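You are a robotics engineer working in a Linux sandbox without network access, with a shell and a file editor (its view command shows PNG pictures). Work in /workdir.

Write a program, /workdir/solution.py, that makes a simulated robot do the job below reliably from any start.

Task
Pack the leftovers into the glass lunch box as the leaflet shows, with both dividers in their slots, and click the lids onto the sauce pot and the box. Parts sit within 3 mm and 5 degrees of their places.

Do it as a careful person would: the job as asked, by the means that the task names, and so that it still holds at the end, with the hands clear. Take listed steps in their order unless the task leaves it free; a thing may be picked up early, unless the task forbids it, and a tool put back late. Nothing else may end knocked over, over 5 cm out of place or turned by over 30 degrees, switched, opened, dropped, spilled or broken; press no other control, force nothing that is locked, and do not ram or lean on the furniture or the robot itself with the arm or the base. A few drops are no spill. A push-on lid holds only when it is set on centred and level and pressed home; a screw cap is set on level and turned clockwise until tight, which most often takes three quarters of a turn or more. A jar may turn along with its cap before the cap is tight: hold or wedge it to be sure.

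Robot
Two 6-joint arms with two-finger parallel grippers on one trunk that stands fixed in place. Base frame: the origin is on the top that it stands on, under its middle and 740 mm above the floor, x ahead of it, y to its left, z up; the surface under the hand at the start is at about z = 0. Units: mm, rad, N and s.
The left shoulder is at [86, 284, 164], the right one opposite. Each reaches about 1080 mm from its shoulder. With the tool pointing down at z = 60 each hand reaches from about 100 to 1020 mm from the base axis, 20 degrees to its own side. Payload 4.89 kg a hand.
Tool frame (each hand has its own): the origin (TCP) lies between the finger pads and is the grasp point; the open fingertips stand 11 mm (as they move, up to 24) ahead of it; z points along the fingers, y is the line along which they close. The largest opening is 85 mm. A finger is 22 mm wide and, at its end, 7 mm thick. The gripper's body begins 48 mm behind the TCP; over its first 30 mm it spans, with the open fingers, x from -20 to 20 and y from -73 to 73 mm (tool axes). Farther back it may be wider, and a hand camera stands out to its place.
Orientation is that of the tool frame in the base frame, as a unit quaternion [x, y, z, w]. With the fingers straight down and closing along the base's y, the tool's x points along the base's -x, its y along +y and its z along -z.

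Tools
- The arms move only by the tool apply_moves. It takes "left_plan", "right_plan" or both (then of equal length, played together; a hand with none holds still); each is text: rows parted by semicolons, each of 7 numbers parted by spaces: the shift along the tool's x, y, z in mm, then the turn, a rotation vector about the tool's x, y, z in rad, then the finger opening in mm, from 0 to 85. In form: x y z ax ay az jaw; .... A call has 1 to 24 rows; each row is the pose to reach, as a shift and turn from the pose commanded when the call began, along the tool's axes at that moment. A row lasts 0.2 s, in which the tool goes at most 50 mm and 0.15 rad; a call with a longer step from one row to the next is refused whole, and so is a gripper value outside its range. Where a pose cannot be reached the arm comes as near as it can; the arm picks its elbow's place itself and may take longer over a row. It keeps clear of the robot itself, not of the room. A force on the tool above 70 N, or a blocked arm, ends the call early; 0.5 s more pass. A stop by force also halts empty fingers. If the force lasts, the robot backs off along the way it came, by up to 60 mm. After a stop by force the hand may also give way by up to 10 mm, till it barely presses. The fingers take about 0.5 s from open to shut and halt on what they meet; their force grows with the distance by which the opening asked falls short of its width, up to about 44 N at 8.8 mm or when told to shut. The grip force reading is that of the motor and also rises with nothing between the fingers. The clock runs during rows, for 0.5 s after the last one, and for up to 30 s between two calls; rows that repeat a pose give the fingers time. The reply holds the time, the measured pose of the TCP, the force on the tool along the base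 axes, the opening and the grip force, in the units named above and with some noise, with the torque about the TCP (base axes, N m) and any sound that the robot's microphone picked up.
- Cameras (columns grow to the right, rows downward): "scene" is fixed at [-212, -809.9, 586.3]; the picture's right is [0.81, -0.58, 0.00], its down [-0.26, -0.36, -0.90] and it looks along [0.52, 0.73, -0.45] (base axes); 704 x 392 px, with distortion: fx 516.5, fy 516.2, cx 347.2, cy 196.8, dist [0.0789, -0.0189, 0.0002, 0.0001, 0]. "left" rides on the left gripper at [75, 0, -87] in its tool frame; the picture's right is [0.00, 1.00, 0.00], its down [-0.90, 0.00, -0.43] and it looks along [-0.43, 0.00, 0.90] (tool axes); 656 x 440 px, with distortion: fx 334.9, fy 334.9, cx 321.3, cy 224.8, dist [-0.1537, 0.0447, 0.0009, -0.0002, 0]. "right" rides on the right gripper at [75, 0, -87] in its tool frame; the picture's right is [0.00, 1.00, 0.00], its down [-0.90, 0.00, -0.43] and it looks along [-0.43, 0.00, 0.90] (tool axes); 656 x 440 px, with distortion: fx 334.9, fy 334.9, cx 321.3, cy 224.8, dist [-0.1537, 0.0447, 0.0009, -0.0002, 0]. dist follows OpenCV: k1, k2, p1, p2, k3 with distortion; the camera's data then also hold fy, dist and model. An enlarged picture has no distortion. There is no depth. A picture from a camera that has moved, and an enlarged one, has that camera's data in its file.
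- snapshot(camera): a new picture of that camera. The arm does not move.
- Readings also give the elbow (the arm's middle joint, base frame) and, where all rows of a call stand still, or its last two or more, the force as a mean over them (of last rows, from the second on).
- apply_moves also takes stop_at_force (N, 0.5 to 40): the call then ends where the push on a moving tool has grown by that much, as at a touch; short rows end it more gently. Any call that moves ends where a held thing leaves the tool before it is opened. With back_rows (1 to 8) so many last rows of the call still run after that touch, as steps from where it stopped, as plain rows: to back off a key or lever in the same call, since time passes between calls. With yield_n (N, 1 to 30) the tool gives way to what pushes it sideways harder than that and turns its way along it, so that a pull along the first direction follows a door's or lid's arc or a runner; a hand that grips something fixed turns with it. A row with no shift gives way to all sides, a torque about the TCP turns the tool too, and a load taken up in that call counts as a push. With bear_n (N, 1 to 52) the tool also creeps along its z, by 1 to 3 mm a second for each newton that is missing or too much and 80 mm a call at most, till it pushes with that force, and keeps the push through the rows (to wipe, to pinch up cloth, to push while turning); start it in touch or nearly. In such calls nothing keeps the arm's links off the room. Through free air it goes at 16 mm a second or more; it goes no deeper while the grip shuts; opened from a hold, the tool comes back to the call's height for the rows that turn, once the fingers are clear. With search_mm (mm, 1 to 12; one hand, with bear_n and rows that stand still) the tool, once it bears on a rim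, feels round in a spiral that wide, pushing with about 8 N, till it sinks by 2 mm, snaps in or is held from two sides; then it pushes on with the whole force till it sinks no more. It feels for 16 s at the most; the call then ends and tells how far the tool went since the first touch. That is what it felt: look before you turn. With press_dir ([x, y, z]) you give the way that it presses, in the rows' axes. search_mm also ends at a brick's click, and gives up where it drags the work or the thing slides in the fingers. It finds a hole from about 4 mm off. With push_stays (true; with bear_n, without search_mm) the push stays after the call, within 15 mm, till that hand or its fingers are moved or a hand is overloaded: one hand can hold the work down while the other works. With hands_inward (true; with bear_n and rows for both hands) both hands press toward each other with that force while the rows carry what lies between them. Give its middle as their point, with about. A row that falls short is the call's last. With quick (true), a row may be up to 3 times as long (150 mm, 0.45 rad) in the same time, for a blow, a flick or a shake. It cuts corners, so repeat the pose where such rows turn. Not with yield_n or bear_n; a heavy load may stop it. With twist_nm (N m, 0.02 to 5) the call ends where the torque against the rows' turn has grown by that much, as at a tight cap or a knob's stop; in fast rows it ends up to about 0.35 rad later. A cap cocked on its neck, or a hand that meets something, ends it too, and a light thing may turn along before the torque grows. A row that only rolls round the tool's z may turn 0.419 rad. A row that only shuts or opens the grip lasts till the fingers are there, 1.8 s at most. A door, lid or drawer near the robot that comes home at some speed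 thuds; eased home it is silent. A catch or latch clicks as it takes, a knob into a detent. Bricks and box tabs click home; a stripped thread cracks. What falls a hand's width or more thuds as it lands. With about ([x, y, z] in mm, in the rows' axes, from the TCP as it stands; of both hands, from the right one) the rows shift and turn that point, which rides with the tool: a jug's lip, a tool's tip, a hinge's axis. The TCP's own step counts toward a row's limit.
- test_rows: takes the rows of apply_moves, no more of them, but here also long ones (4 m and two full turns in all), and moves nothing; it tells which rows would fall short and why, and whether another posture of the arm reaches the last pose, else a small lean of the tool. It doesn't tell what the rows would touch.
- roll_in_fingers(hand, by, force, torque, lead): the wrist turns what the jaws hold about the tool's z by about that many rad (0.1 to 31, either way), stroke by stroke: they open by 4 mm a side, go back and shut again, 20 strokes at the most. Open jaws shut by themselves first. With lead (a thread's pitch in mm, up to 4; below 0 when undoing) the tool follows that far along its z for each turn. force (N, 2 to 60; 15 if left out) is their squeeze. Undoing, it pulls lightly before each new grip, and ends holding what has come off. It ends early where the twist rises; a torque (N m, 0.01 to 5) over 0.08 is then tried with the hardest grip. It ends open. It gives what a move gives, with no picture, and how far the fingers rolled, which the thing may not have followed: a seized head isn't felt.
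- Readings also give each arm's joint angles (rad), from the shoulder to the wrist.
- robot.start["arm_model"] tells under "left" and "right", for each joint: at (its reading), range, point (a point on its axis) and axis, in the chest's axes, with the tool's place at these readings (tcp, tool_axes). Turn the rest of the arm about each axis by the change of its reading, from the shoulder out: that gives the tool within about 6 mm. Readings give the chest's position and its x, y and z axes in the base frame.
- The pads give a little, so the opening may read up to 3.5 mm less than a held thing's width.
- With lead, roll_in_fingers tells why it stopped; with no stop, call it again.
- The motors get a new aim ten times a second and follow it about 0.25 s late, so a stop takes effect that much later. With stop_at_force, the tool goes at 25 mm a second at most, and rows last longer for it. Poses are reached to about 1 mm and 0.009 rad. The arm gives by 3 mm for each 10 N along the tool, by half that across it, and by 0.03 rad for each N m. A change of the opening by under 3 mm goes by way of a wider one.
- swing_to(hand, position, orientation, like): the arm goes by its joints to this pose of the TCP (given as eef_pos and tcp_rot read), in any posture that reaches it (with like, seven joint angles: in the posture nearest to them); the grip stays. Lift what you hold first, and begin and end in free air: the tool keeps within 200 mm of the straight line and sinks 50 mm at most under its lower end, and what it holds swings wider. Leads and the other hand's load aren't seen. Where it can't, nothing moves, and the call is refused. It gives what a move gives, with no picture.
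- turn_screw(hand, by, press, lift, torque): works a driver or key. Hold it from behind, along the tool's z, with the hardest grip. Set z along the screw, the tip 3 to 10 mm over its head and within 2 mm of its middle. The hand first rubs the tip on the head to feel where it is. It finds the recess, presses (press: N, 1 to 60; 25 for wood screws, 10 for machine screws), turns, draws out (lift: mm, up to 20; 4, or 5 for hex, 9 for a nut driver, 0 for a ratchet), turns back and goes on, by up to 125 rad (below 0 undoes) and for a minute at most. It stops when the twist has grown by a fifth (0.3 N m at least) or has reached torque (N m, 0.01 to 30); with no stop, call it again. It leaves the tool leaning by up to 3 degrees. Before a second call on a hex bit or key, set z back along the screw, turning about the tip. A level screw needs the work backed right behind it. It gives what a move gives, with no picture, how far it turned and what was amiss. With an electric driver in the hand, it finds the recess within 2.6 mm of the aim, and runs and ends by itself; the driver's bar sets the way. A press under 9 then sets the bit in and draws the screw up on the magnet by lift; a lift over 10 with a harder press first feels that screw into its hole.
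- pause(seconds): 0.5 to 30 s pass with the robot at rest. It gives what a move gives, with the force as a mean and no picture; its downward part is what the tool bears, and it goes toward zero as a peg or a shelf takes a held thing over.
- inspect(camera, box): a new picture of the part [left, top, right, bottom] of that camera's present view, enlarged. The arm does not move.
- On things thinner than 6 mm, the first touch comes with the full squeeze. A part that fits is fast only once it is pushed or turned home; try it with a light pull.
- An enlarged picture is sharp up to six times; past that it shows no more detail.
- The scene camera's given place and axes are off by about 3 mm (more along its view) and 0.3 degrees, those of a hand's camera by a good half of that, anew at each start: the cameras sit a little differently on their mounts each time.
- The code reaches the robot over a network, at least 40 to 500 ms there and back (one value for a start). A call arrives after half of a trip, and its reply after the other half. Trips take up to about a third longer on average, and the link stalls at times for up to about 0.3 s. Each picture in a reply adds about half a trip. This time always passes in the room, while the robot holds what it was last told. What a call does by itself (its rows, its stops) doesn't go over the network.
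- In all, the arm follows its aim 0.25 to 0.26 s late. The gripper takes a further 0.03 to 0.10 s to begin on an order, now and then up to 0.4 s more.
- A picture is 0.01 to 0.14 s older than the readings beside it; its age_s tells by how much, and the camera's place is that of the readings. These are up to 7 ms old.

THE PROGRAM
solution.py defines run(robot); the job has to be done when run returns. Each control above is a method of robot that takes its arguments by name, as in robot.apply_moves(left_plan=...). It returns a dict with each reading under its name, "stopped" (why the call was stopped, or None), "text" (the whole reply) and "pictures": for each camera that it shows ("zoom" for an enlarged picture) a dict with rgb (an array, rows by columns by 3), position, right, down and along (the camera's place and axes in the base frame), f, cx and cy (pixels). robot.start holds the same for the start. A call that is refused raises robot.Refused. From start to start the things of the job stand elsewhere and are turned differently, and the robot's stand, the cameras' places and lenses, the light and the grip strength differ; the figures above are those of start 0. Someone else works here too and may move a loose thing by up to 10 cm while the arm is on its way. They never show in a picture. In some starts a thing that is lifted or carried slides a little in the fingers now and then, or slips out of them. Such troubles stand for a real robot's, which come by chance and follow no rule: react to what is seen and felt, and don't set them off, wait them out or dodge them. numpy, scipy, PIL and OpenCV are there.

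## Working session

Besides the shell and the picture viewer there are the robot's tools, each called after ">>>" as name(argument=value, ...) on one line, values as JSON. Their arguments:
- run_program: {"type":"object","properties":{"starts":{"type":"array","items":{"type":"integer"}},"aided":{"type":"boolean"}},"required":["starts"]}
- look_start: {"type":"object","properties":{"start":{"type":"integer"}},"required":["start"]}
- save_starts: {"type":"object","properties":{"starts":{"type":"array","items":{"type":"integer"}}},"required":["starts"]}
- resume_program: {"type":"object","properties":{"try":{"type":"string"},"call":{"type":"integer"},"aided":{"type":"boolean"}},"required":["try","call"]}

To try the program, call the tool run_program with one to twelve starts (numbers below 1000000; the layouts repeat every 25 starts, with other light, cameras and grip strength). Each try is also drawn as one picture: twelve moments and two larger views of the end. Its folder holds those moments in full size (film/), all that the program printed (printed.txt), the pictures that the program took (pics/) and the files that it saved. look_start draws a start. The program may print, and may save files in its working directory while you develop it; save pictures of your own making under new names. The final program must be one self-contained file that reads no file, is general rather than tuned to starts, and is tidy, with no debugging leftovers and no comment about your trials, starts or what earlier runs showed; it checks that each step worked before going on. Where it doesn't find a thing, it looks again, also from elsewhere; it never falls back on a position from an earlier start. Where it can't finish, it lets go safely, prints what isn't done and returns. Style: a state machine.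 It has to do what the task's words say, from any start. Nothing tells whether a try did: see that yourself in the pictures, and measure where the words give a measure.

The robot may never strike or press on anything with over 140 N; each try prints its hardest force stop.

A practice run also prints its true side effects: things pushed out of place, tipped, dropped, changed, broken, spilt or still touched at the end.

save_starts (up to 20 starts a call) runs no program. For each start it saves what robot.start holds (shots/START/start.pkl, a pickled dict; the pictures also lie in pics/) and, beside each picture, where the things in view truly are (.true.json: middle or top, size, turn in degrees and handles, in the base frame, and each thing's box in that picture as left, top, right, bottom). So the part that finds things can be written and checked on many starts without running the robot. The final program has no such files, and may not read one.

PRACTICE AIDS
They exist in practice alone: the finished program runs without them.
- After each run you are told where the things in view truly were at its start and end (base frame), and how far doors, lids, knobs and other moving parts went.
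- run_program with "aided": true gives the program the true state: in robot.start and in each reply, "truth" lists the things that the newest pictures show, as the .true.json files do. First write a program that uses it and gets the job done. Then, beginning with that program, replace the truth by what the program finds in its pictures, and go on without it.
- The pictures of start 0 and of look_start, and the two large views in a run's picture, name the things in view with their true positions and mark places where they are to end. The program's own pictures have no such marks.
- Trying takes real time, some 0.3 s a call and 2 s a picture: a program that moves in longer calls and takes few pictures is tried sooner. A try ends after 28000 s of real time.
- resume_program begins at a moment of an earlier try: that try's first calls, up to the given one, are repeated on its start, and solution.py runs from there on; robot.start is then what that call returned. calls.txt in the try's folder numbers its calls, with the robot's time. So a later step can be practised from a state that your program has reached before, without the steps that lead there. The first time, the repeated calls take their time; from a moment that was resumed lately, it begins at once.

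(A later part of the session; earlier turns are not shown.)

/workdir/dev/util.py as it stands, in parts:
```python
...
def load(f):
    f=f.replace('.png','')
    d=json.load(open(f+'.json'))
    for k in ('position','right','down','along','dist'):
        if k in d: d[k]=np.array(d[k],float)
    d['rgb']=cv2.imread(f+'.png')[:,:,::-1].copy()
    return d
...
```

View /workdir/pics/m.png

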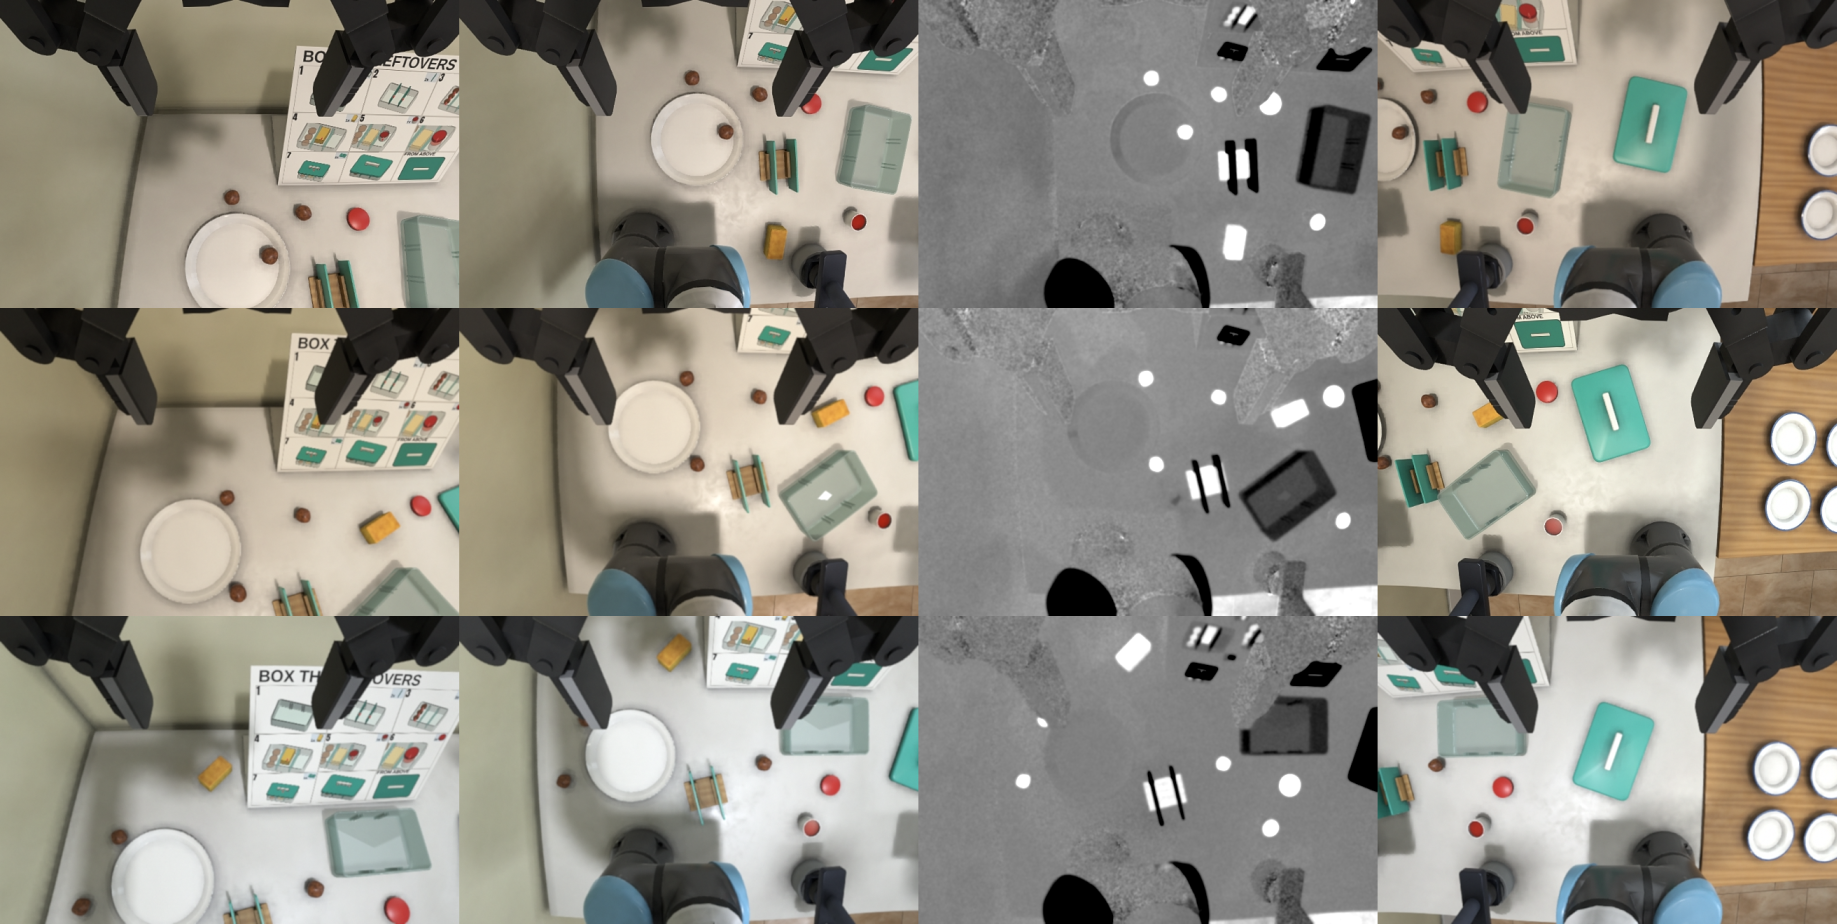

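```bash
cd /workdir && ls -la . dev runs shots | head -100
```

```text
.:
total 40
drwxr-xr-x  7 agent agent 4096 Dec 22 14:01 .
drwxr-xr-x 22 root  root  4096 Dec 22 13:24 ..
drwxr-xr-x  2 agent agent 4096 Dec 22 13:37 dev
drwxr-xr-x  2 agent agent 4096 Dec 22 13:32 pics
drwxr-xr-x 23 agent agent 4096 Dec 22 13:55 runs
drwxr-xr-x 17 agent agent 4096 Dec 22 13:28 shots
-rw-r--r--  1 agent agent 6444 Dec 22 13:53 solution.py
drwxr-xr-x  3 agent agent 4096 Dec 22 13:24 start0

dev:
total 24
drwxr-xr-x 2 agent agent 4096 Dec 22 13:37 .
drwxr-xr-x 7 agent agent 4096 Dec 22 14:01 ..
-rw-r--r-- 1 agent agent 2261 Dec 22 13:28 base0.py
-rw-r--r-- 1 agent agent 3433 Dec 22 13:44 base1.py
-rw-r--r-- 1 agent agent  762 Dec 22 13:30 mont.py
-rw-r--r-- 1 agent agent 1057 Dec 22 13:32 util.py

runs:
total 92
drwxr-xr-x 23 agent agent 4096 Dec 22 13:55 .
drwxr-xr-x  7 agent agent 4096 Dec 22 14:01 ..
drwxr-xr-x  3 agent agent 4096 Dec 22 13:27 002_start1
drwxr-xr-x  4 agent agent 4096 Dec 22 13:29 004_start1
drwxr-xr-x  4 agent agent 4096 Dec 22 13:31 005_start1
drwxr-xr-x  4 agent agent 4096 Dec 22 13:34 006_start1
drwxr-xr-x  4 agent agent 4096 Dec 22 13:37 007_start1
drwxr-xr-x  4 agent agent 4096 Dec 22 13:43 008_start1
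drwxr-xr-x  4 agent agent 4096 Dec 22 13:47 009_start1
drwxr-xr-x  4 agent agent 4096 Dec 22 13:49 010_start1
drwxr-xr-x  4 agent agent 4096 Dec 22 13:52 011_start1
drwxr-xr-x  4 agent agent 4096 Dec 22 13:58 012_start0
drwxr-xr-x  4 agent agent 4096 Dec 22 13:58 012_start10
drwxr-xr-x  4 agent agent 4096 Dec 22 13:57 012_start11
drwxr-xr-x  4 agent agent 4096 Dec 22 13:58 012_start12
drwxr-xr-x  4 agent agent 4096 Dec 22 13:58 012_start2
drwxr-xr-x  4 agent agent 4096 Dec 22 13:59 012_start3
drwxr-xr-x  4 agent agent 4096 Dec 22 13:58 012_start4
drwxr-xr-x  4 agent agent 4096 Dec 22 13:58 012_start5
drwxr-xr-x  4 agent agent 4096 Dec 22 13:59 012_start6
drwxr-xr-x  4 agent agent 4096 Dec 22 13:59 012_start7
drwxr-xr-x  4 agent agent 4096 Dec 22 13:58 012_start8
drwxr-xr-x  4 agent agent 4096 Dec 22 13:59 012_start9

shots:
total 68
drwxr-xr-x 17 agent agent 4096 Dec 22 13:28 .
drwxr-xr-x  7 agent agent 4096 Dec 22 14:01 ..
drwxr-xr-x  3 agent agent 4096 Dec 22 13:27 0
drwxr-xr-x  3 agent agent 4096 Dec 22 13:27 1
drwxr-xr-x  3 agent agent 4096 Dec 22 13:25 10
drwxr-xr-x  3 agent agent 4096 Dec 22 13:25 11
drwxr-xr-x  3 agent agent 4096 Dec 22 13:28 12
drwxr-xr-x  3 agent agent 4096 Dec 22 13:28 13
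drwxr-xr-x  3 agent agent 4096 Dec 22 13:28 14
drwxr-xr-x  3 agent agent 4096 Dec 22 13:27 2
drwxr-xr-x  3 agent agent 4096 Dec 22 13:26 3
drwxr-xr-x  3 agent agent 4096 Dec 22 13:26 4
drwxr-xr-x  3 agent agent 4096 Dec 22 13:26 5
drwxr-xr-x  3 agent agent 4096 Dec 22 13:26 6
drwxr-xr-x  3 agent agent 4096 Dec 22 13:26 7
drwxr-xr-x  3 agent agent 4096 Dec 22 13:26 8
drwxr-xr-x  3 agent agent 4096 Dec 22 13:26 9
```

```bash
cd /workdir && cat dev/base1.py dev/util.py dev/mont.py; cat solution.py | head -150
```

```text
import time, pickle
import numpy as np
import cv2
from scipy.spatial.transform import Rotation as Rot

DOWN = np.diag([-1.0, 1.0, -1.0])
def rz(a): return Rot.from_euler('z', a).as_matrix()
def ry(a): return Rot.from_euler('y', a).as_matrix()
def rx(a): return Rot.from_euler('x', a).as_matrix()
def down(yaw, pitch=0.0): return rz(yaw) @ DOWN @ ry(pitch)
CAM = np.array([75., 0, -87]); CAMT = np.arcsin(0.4288)
rad=np.radians
def tip(g): return np.interp(g,[0,15,34,50,76,85],[23.8,23.8,22.7,20.3,14,10.7])
def near(a, ref=0, per=np.pi): return ref+(a-ref+per/2)%per-per/2
class Rig:
    def __init__(s, robot):
        s.r = robot; s.last = robot.start
        s.j = {h: min(85., robot.start[h+'_finger_gap']) for h in ('left','right')}
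    def p(s,h): return np.array(s.last[h+'_eef_pos'], float)
    def R(s,h): return Rot.from_quat(s.last[h+'_tcp_rot']).as_matrix()
    def show(s,h,tag=''):
        L=s.last
        extra=[l for l in L['text'].split('\n') if not l.startswith(('left_','right_','chest','clock','left joints','right joints'))]
        print(tag,h, 't', L['clock'], 'got', L[h+'_eef_pos'], 'F', L[h+'_force'], 'T', L[h+'_wrist_torque'],'gap', L[h+'_finger_gap'], L[h+'_grasp_force'], 'stop', str(L['stopped'])[:70], [e for e in extra if e!=L['stopped']])
    def rows(s,h,rows,**kw):
        s.last = s.r.apply_moves(**{h+'_plan': '; '.join(' '.join('%.4f' % v for v in r) for r in rows)}, **kw)
        s.j[h]=rows[-1][6]
    def go(s, h, p=None, R=None, jaw=None, step=45, hold=0, quiet=True, **kw):
        p = s.p(h) if p is None else np.array(p, float); R = s.R(h) if R is None else R
        jaw = s.j[h] if jaw is None else jaw
        while True:
            d = s.R(h).T @ (p - s.p(h)); w = Rot.from_matrix(s.R(h).T @ R).as_rotvec()
            n = max(1, int(np.ceil(max(np.linalg.norm(d)/step, np.linalg.norm(w)/0.14))))
            m = min(n, 24-hold)
            rows = [[*(d*i/n), *(w*i/n), jaw] for i in range(1, m+1)]
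            if m == n: rows += [rows[-1]]*hold
            s.rows(h,rows,**kw)
            if not quiet or s.last['stopped']: s.show(h,str(p.round(1)))
            if m == n or s.last['stopped']: return s.last
    def fine(s,h,p,R,jaw=None):
        es=[]
        for i in range(3):
            s.go(h,p,R,jaw,hold=1,quiet=True)
            e=s.p(h)-p; w=Rot.from_matrix(s.R(h)@R.T).as_rotvec(); es.append((e.round(1).tolist(), round(np.linalg.norm(w),4)))
            if np.linalg.norm(e)<0.5 and np.linalg.norm(w)<0.005: break
        
    def look(s, h, tgt, dist, yaw, lean=0.0):
        R = down(yaw, CAMT - lean)
        al = R @ np.array([-np.sin(CAMT), 0, np.cos(CAMT)])
        s.go(h, np.array(tgt, float) - al*dist - R @ CAM, R, hold=1)
        return s.r.snapshot(camera=h)
    def truth(s,name,cam=None):
        T=(s.r.snapshot(camera=cam) if cam else s.last).get('truth',[])
        return [t for t in T if t['name']==name]
    def rel(s,cam=None,only=''):
        T=(s.r.snapshot(camera=cam) if cam else s.last).get('truth',[])
        b=[t for t in T if t['name']=='glass lunch box']
        if not b: print('no box'); return
        b=b[0]; o='  box %s %s'%(b['centre'][:2],b['yaw'])
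        for t in T:
            d=rz(-rad(b['yaw']))@(np.array(t['centre'])-[*b['centre'][:2],0])
            if abs(d[0])<100 and abs(d[1])<70 and t is not b and only in t['name']: o+=' | %s %s y%d t%d'%(t['name'][-7:],d.round(1),t['yaw']-b['yaw'],t['tilt'])
        print(o)
import json, numpy as np, cv2
from scipy.spatial.transform import Rotation as Rot
def load(f):
    f=f.replace('.png','')
    d=json.load(open(f+'.json'))
    for k in ('position','right','down','along','dist'):
        if k in d: d[k]=np.array(d[k],float)
    d['rgb']=cv2.imread(f+'.png')[:,:,::-1].copy()
    return d
def proj(pic,P):
    d=np.asarray(P,float)-pic['position']
    z=d@pic['along']; x=d@pic['right']/z; y=d@pic['down']/z
    k=pic.get('dist',np.zeros(5)); r2=x*x+y*y; f=1+k[0]*r2+k[1]*r2*r2
    xd=x*f+2*k[2]*x*y+k[3]*(r2+2*x*x); yd=y*f+k[2]*(r2+2*y*y)+2*k[3]*x*y
    return np.stack([pic['cx']+pic['f']*xd,pic['cy']+pic.get('fy',pic['f'])*yd],-1)
def rz(a): return Rot.from_euler('z',a).as_matrix()
def rect(pic,O,U,V,ur,vr,s):
    u,v=np.meshgrid(np.arange(*ur,1/s),np.arange(*vr,1/s))
    q=proj(pic,np.array(O)+u[...,None]*np.array(U)+v[...,None]*np.array(V)).astype(np.float32)
    return cv2.remap(pic['rgb'],q[...,0],q[...,1],cv2.INTER_CUBIC)
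def save(f,im): cv2.imwrite(f,np.ascontiguousarray(im[:,:,::-1]) if im.ndim==3 else im)
import sys, numpy as np, cv2
# usage: mont.py out cols [-r] [-s scale] files...
a=sys.argv[1:]; out=a.pop(0); cols=int(a.pop(0)); rot=False; sc=1
while a[0].startswith('-'):
    o=a.pop(0)
    if o=='-r': rot=True
    if o=='-s': sc=float(a.pop(0))
ims=[cv2.imread(f) for f in a]
if rot: ims=[i[::-1,::-1].copy() for i in ims]
if sc!=1: ims=[cv2.resize(i,None,fx=sc,fy=sc,interpolation=cv2.INTER_AREA if sc<1 else cv2.INTER_CUBIC) for i in ims]
H=max(i.shape[0] for i in ims); W=max(i.shape[1] for i in ims)
rows=(len(ims)+cols-1)//cols
M=np.zeros((rows*H,cols*W,3),np.uint8)
for k,i in enumerate(ims):
    cv2.putText(i,a[k].split('/')[-1][:-4],(3,12),0,0.4,(0,255,255),1)
    M[k//cols*H:k//cols*H+i.shape[0],k%cols*W:k%cols*W+i.shape[1]]=i
cv2.imwrite(out,M)
import time, pickle
import numpy as np
import cv2
from scipy.spatial.transform import Rotation as Rot

DOWN = np.diag([-1.0, 1.0, -1.0])
def rz(a): return Rot.from_euler('z', a).as_matrix()
def ry(a): return Rot.from_euler('y', a).as_matrix()
def rx(a): return Rot.from_euler('x', a).as_matrix()
def down(yaw, pitch=0.0): return rz(yaw) @ DOWN @ ry(pitch)
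CAM = np.array([75., 0, -87]); CAMT = np.arcsin(0.4288)
rad=np.radians
def tip(g): return np.interp(g,[0,15,34,50,76,85],[23.8,23.8,22.7,20.3,14,10.7])
def near(a, ref=0, per=np.pi): return ref+(a-ref+per/2)%per-per/2
class Rig:
    def __init__(s, robot):
        s.r = robot; s.last = robot.start
        s.j = {h: min(85., robot.start[h+'_finger_gap']) for h in ('left','right')}
    def p(s,h): return np.array(s.last[h+'_eef_pos'], float)
    def R(s,h): return Rot.from_quat(s.last[h+'_tcp_rot']).as_matrix()
    def show(s,h,tag=''):
        L=s.last
        extra=[l for l in L['text'].split('\n') if not l.startswith(('left_','right_','chest','clock','left joints','right joints'))]
        print(tag,h, 't', L['clock'], 'got', L[h+'_eef_pos'], 'F', L[h+'_force'], 'T', L[h+'_wrist_torque'],'gap', L[h+'_finger_gap'], L[h+'_grasp_force'], 'stop', str(L['stopped'])[:70], [e for e in extra if e!=L['stopped']])
    def rows(s,h,rows,**kw):
        s.last = s.r.apply_moves(**{h+'_plan': '; '.join(' '.join('%.4f' % v for v in r) for r in rows)}, **kw)
        s.j[h]=rows[-1][6]
    def go(s, h, p=None, R=None, jaw=None, step=45, hold=0, quiet=True, **kw):
        p = s.p(h) if p is None else np.array(p, float); R = s.R(h) if R is None else R
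        jaw = s.j[h] if jaw is None else jaw
        while True:
            d = s.R(h).T @ (p - s.p(h)); w = Rot.from_matrix(s.R(h).T @ R).as_rotvec()
            n = max(1, int(np.ceil(max(np.linalg.norm(d)/step, np.linalg.norm(w)/0.14))))
            m = min(n, 24-hold)
            rows = [[*(d*i/n), *(w*i/n), jaw] for i in range(1, m+1)]
            if m == n: rows += [rows[-1]]*hold
            s.rows(h,rows,**kw)
            if not quiet or s.last['stopped']: s.show(h,str(p.round(1)))
            if m == n or s.last['stopped']: return s.last
    def fine(s,h,p,R,jaw=None):
        es=[]
        for i in range(3):
            s.go(h,p,R,jaw,hold=1,quiet=True)
            e=s.p(h)-p; w=Rot.from_matrix(s.R(h)@R.T).as_rotvec(); es.append((e.round(1).tolist(), round(np.linalg.norm(w),4)))
            if np.linalg.norm(e)<0.5 and np.linalg.norm(w)<0.005: break
        
    def look(s, h, tgt, dist, yaw, lean=0.0):
        R = down(yaw, CAMT - lean)
        al = R @ np.array([-np.sin(CAMT), 0, np.cos(CAMT)])
        s.go(h, np.array(tgt, float) - al*dist - R @ CAM, R, hold=1)
        return s.r.snapshot(camera=h)
    def truth(s,name,cam=None):
        T=(s.r.snapshot(camera=cam) if cam else s.last).get('truth',[])
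        return [t for t in T if t['name']==name]
    def rel(s,cam=None,only=''):
        T=(s.r.snapshot(camera=cam) if cam else s.last).get('truth',[])
        b=[t for t in T if t['name']=='glass lunch box']
        if not b: print('no box'); return
        b=b[0]; o='  box %s %s'%(b['centre'][:2],b['yaw'])
        for t in T:
            d=rz(-rad(b['yaw']))@(np.array(t['centre'])-[*b['centre'][:2],0])
            if abs(d[0])<100 and abs(d[1])<70 and t is not b and only in t['name']: o+=' | %s %s y%d t%d'%(t['name'][-7:],d.round(1),t['yaw']-b['yaw'],t['tilt'])
        print(o)
import json
def run(robot):
    g = Rig(robot); known={}
    def note(T,tag):
        for t in T:
            if t['name'] in ('meatball','divider'):
                L=known.setdefault(t['name'],[])
                if not any(np.linalg.norm(np.array(t['centre'])-o['centre'])<4 for o in L):
                    L.append(t)
                    if tag: print('NEW',tag,t['name'],t['centre'],t['yaw'],t['tilt'])
            else:
                o=known.get(t['name'])
                if o and np.linalg.norm(np.array(t['centre'])-o[0]['centre'])>4: print('MOVED',tag,t['name'],o[0]['centre'],o[0]['yaw'],t['centre'],t['yaw'],t['tilt'])
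                known[t['name']]=[t]
    for h,s in (('left',1),('right',-1)):
        g.go(h,[380,s*300,430],down(0,0.0),hold=1)
    for h,s in (('left',1),('right',-1)):
        for p,a in (([400,300,430],0.0),([340,300,430],0.5),([400,80,430],0.5),([400,80,430],0.0)):
            g.go(h,[p[0],s*p[1],p[2]],down(0,a),hold=1); note(robot.snapshot(camera=h)['truth'],'')
        g.go(h,[520,s*340,480],down(0))
    json.dump(known,open('known.json','w'))
    h='right'
    for name,z,op,cl,dy in (('sauce pot lid',22,65,40,None),('sauce pot',41,65,34,None),('lunch box lid',48,45,0,0),('divider',58,30,0,90)):
        t=min(known[name],key=lambda t:t['centre'][1])
        def cur(cam=None):
            if cam: robot.snapshot(camera=cam); g.go(h)
            L=g.truth(name)
            return min(L,key=lambda t:np.linalg.norm(np.array(t['centre'])-g.p(h))) if L else None
        for zz in (250,160,110,z+28):
            for it in range(2):
                c=np.array(t['centre']); R=down(0.5 if dy is None else near(rad(t['yaw']+dy),0.5))
                g.go(h,[*c[:2],zz],R,op,hold=1); t=cur('right' if zz>200 else None); note(g.last['truth'],'z%d'%zz)
                if np.linalg.norm(c-t['centre'])<3: break
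        g.fine(h,[*c[:2],zz],R)
        if np.linalg.norm(g.p(h)-[*c[:2],zz])>4: print('unreachable',name); g.go(h,g.p(h)+[0,0,80]); continue
        g.go(h,[*c[:2],z],R,step=5,stop_at_force=5); note(g.last['truth'],'down')
        g.go(h,jaw=cl,hold=2)
        def rel(tag):
            t=cur()
            if t is None: print('unseen'); return
            print(name,tag,(g.R(h).T@(np.array(t['centre'])-g.p(h))).round(0),round(np.degrees(near(rad(t['yaw'])-np.arctan2(-g.R(h)[1,0],-g.R(h)[0,0])))),t['tilt'],'gap',g.last['right_finger_gap'],g.last['right_grasp_force'],g.last.get('heard',''), t['centre'] if g.last['stopped'] else '')
            return g.last['stopped']
        rel('closed'); lost=False
        for k,p in enumerate(([*c[:2],80],[*c[:2],135],[380,-250,135],[380,0,135],[380,-250,135],[*c[:2],135],[*c[:2],z+25])):
            g.go(h,p,R,step=25)
            if rel(k): lost=True; break
        if lost:
            g.go(h,jaw=op,hold=4); print('after',cur('right')); g.go(h,g.p(h)+[0,0,60]); continue
        g.fine(h,[*c[:2],z+25],R)
        g.go(h,[*c[:2],z-3],R,step=5,stop_at_force=4); g.go(h,jaw=op,hold=2); g.go(h,[*c[:2],160],R)
```

```bash
cd /workdir && python3 -c "
import pickle, json
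s=pickle.load(open('shots/1/start.pkl','rb'))
print(s.keys())
print(json.dumps(s['arm_model'])[:3000])
print({k:(v if k!='rgb' else v.shape) for k,v in s['pictures']['left'].items()})
print(s['text'][:1500])
"; cat runs/012_start0/known.json; ls runs/012_start0/pics | head -40; ls runs/004_start1/pics runs/005_start1/pics | head -120
```

```text
dict_keys(['stopped', 'text', 'clock', 'left_eef_pos', 'left_tcp_rot', 'left_force', 'left_wrist_torque', 'left_finger_gap', 'left_grasp_force', 'left_joint angles', 'left_elbow', 'right_eef_pos', 'right_tcp_rot', 'right_force', 'right_wrist_torque', 'right_finger_gap', 'right_grasp_force', 'right_joint angles', 'right_elbow', 'chest position', 'chest axes', 'pictures', 'arm_model'])
{"left": {"at": [-0.36059, 0.1597, 0.0, 1.47428, 1.63363, 1.5708, -0.36059], "range": [[-2.96706, 2.96706], [-1.65806, 1.95477], [0.0, 0.0], [0.03491, 2.86234], [-1.15192, 4.76475], [-2.96706, 2.96706], [-3.05433, 3.05433]], "point": [[60.0, 420.0, 0.0], [108.7, 290.9, 0.0], [108.7, 290.9, 0.0], [125.7, 437.3, 419.6], [491.7, 575.3, 394.9], [536.6, 456.5, 394.9], [630.1, 491.7, 294.9]], "axis": [[0.0, 0.0, -1.0], [-0.3528, 0.9357, 0.0], [0.0, 0.0, 0.0], [-0.3528, 0.9357, 0.0], [0.3528, -0.9357, 0.0], [0.9357, 0.3528, -0.0002], [0.0002, 0.0001, 1.0]], "slides": [false, false, false, false, false, false, false], "tcp": [630.1, 491.7, 152.9], "tool_axes": [[-1.0, 0.0, 0.0002], [0.0, 1.0, -0.0001], [-0.0002, -0.0001, -1.0]]}, "right": {"at": [0.53686, 0.16546, 0.0, 1.39068, 1.55648, 1.5708, 0.53686], "range": [[-2.96706, 2.96706], [-1.65806, 1.95477], [0.0, 0.0], [0.03491, 2.86234], [-1.15192, 4.76475], [-2.96706, 2.96706], [-3.05433, 3.05433]], "point": [[60.0, -420.0, 0.0], [-10.6, -301.4, 0.0], [-10.6, -301.4, 0.0], [116.6, -378.2, 419.2], [453.4, -177.7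, 424.9], [388.5, -68.6, 424.9], [474.4, -17.4, 325.0]], "axis": [[0.0, 0.0, 1.0], [-0.5114, 0.8593, 0.0], [0.0, 0.0, 0.0], [-0.5114, 0.8593, 0.0], [0.5114, -0.8593, 0.0], [-0.8593, -0.5114, -0.0002], [0.0002, 0.0001, -1.0]], "slides": [false, false, false, false, false, false, false], "tcp": [474.4, -17.4, 182.9], "tool_axes": [[-1.0, 0.0, -0.0002], [0.0, 1.0, 0.0001], [0.0002, 0.0001, -1.0]]}}
{'position': array([554.8, 491.2, 404.4]), 'right': array([ 4.e-04,  1.e+00, -1.e-03]), 'down': array([9.029e-01, 2.000e-04, 4.299e-01]), 'along': array([ 0.4299, -0.0011, -0.9029]), 'f': 334.9, 'cx': 321.3, 'cy': 224.8, 'fy': 334.9, 'dist': array([-0.1537,  0.0447,  0.0009, -0.0002,  0.    ]), 'model': 'radial', 'age_s': 0.029, 'rgb': (440, 656, 3)}
clock: 0.0
left_eef_pos: [630.1, 491.5, 316.8]
left_tcp_rot: [0.0, 1.0, 0.0, 0.0]
left_force: [0.1, -0.4, -0.5]
left_wrist_torque: [0.03, 0.02, 0.01]
left_finger_gap: 85.3
left_grasp_force: 0.0
left_joint angles: [-0.361, 0.159, 0.0, 1.475, 1.634, 1.571, -0.361]
left_elbow: [126.2, 438.2, 582.5]
right_eef_pos: [474.5, -17.3, 346.8]
right_tcp_rot: [0.0, 1.0, 0.0, 0.0]
right_force: [-0.4, 0.3, 0.0]
right_wrist_torque: [0.03, -0.02, -0.01]
right_finger_gap: 85.0
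right_grasp_force: 0.0
right_joint angles: [0.538, 0.166, 0.0, 1.391, 1.557, 1.571, 0.538]
right_elbow: [115.8, -379.2, 583.1]
chest position: [0.0, -0.1, 164.0]
chest axes: [[1.0, 0.0, 0.0], [0.0, 1.0, 0.0], [0.0, 0.0, 1.0]]
{"glass lunch box": [{"name": "glass lunch box", "centre": [368.0, -19.0, 30.0], "size": [192.0, 128.0, 60.0], "yaw": 43.0, "tilt": 0, "foot_top_z": [0.0, 60.0]}], "divider": [{"name": "divider", "centre": [281.0, 190.0, 31.0], "size": [4.0, 118.0, 49.0], "yaw": -71.0, "tilt": 0, "foot_top_z": [6.0, 55.0]}, {"name": "divider", "centre": [297.0, 145.0, 31.0], "size": [4.0, 118.0, 49.0], "yaw": -71.0, "tilt": 0, "foot_top_z": [6.0, 55.0]}], "meatball": [{"name": "meatball", "centre": [125.0, 235.0, 16.0], "size": [34.0, 32.0, 32.0], "yaw": -66.0, "tilt": 0, "foot_top_z": [0.0, 32.0]}, {"name": "meatball", "centre": [460.0, 130.0, 16.0], "size": [34.0, 32.0, 32.0], "yaw": -84.0, "tilt": 0, "foot_top_z": [0.0, 32.0]}, {"name": "meatball", "centre": [497.0, 366.0, 21.0], "size": [34.0, 32.0, 32.0], "yaw": 16.0, "tilt": 0, "foot_top_z": [5.0, 37.0]}], "cornbread": [{"name": "cornbread", "centre": [233.0, 447.0, 17.0], "size": [40.0, 76.0, 34.0], "yaw": -37.0, "tilt": 0, "foot_top_z": [0.0, 34.0]}], "sauce pot lid": [{"name": "sauce pot lid", "centre": [436.0, -231.0, 6.0], "size": [50.0, 50.0, 11.0], "yaw": 102.0, "tilt": 0, "foot_top_z": [0.0, 11.0]}], "lunch box lid": [{"name": "lunch box lid", "centre": [444.0, -378.0, 21.0], "size": [200.0, 136.0, 41.0], "yaw": 161.0, "tilt": 0, "foot_top_z": [0.0, 41.0], "handles": [[444.0, -378.0, 34.0]]}], "supper plate": [{"name": "supper plate", "centre": [421.0, 370.0, 10.0], "size": [210.0, 210.0, 19.0], "yaw": -82.0, "tilt": 0, "foot_top_z": [0.0, 19.0]}], "sauce pot": [{"name": "sauce pot", "centre": [135.0,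 -124.0, 18.0], "size": [44.0, 44.0, 36.0], "yaw": 157.0, "tilt": 0, "foot_top_z": [0.0, 36.0]}], "drying block": [{"name": "drying block", "centre": [289.0, 167.0, 12.0], "size": [90.0, 70.0, 24.0], "yaw": -71.0, "tilt": 0, "foot_top_z": [0.0, 24.0]}], "leaflet": [{"name": "leaflet", "centre": [614.0, 9.0, 133.0], "size": [420.0, 193.0, 265.0], "yaw": -93.0, "tilt": 0, "foot_top_z": [0.0, 265.0]}]}000_left.json
000_left.png
000_right.json
000_right.png
000_scene.json
000_scene.png
004_left.json
004_left.png
007_left.json
007_left.png
009_left.json
009_left.png
011_left.json
011_left.png
015_right.json
015_right.png
017_right.json
017_right.png
019_right.json
019_right.png
022_right.json
022_right.png
025_right.json
025_right.png
044_right.json
044_right.png
048_right.json
048_right.png
078_right.json
078_right.png
107_right.json
107_right.png
runs/004_start1/pics:
000_left.json
000_left.png
000_right.json
000_right.png
000_scene.json
000_scene.png
003_right.json
003_right.png
004_zoom.json
004_zoom.png
005_zoom.json
005_zoom.png
006_zoom.json
006_zoom.png
007_zoom.json
007_zoom.png
010_right.json
010_right.png
013_right.json
013_right.png
014_zoom.json
014_zoom.png
016_right.json
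016_right.png
017_zoom.json
017_zoom.png
020_right.json
020_right.png
022_right.json
022_right.png
024_left.json
024_left.png
027_left.json
027_left.png
028_zoom.json
028_zoom.png
029_scene.json
029_scene.png

runs/005_start1/pics:
000_left.json
000_left.png
000_right.json
000_right.png
000_scene.json
000_scene.png
003_right.json
003_right.png
004_zoom.json
004_zoom.png
005_zoom.json
005_zoom.png
006_zoom.json
006_zoom.png
007_zoom.json
007_zoom.png
009_zoom.json
009_zoom.png
010_zoom.json
010_zoom.png
011_zoom.json
011_zoom.png
012_zoom.json
012_zoom.png
013_zoom.json
013_zoom.png
016_right.json
016_right.png
017_zoom.json
017_zoom.png
018_zoom.json
018_zoom.png
019_zoom.json
019_zoom.png
020_zoom.json
020_zoom.png
022_right.json
022_right.png
023_zoom.json
023_zoom.png
024_zoom.json
024_zoom.png
025_zoom.json
025_zoom.png
026_zoom.json
026_zoom.png
029_right.json
029_right.png
030_zoom.json
030_zoom.png
031_zoom.json
031_zoom.png
032_zoom.json
032_zoom.png
033_zoom.json
033_zoom.png
035_right.json
035_right.png
037_zoom.json
037_zoom.png
038_zoom.json
038_zoom.png
039_zoom.json
039_zoom.png
040_zoom.json
040_zoom.png
```

View /workdir/start0/pics/000_scene.png

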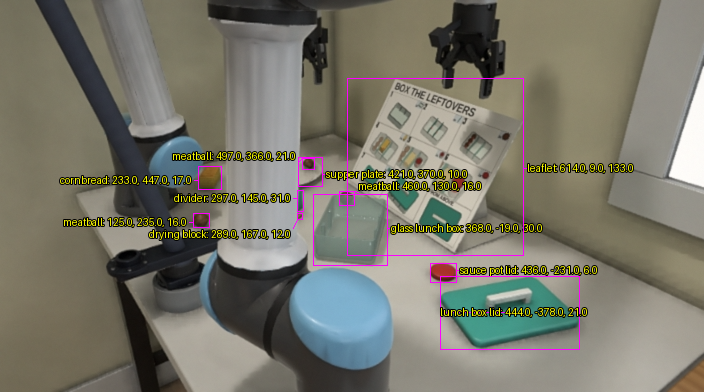

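```bash
cd /workdir && python3 dev/mont.py pics/m1.png 4 -s 0.7 runs/005_start1/pics/{003_right,004_zoom,016_right,017_zoom,022_right,023_zoom,029_right,030_zoom,035_right,037_zoom,038_zoom,039_zoom}.png; python3 dev/mont.py pics/m2.png 4 -s 0.7 runs/004_start1/pics/{010_right,013_right,014_zoom,016_right,017_zoom,020_right,022_right,024_left,027_left,028_zoom}.png; ls runs/011_start1/pics runs/010_start1/pics; cat runs/005_start1/pics/004_zoom.json; python3 -c "
import cv2;print(cv2.imread('runs/005_start1/pics/004_zoom.png').shape)"
```

```text
runs/010_start1/pics:
060_left.json
060_left.png
073_left.json
073_left.png

runs/011_start1/pics:
060_left.json
060_left.png
073_left.json
073_left.png
{"position": [384.4, -11.5, 377.8], "right": [0.0011, 1.0, -0.001], "down": [0.6205, 0.0001, 0.7843], "along": [0.7843, -0.0015, -0.6205], "f": 1247.4, "cx": -223.5, "cy": 197.7, "age_s": 0.048}(444, 656, 3)
```

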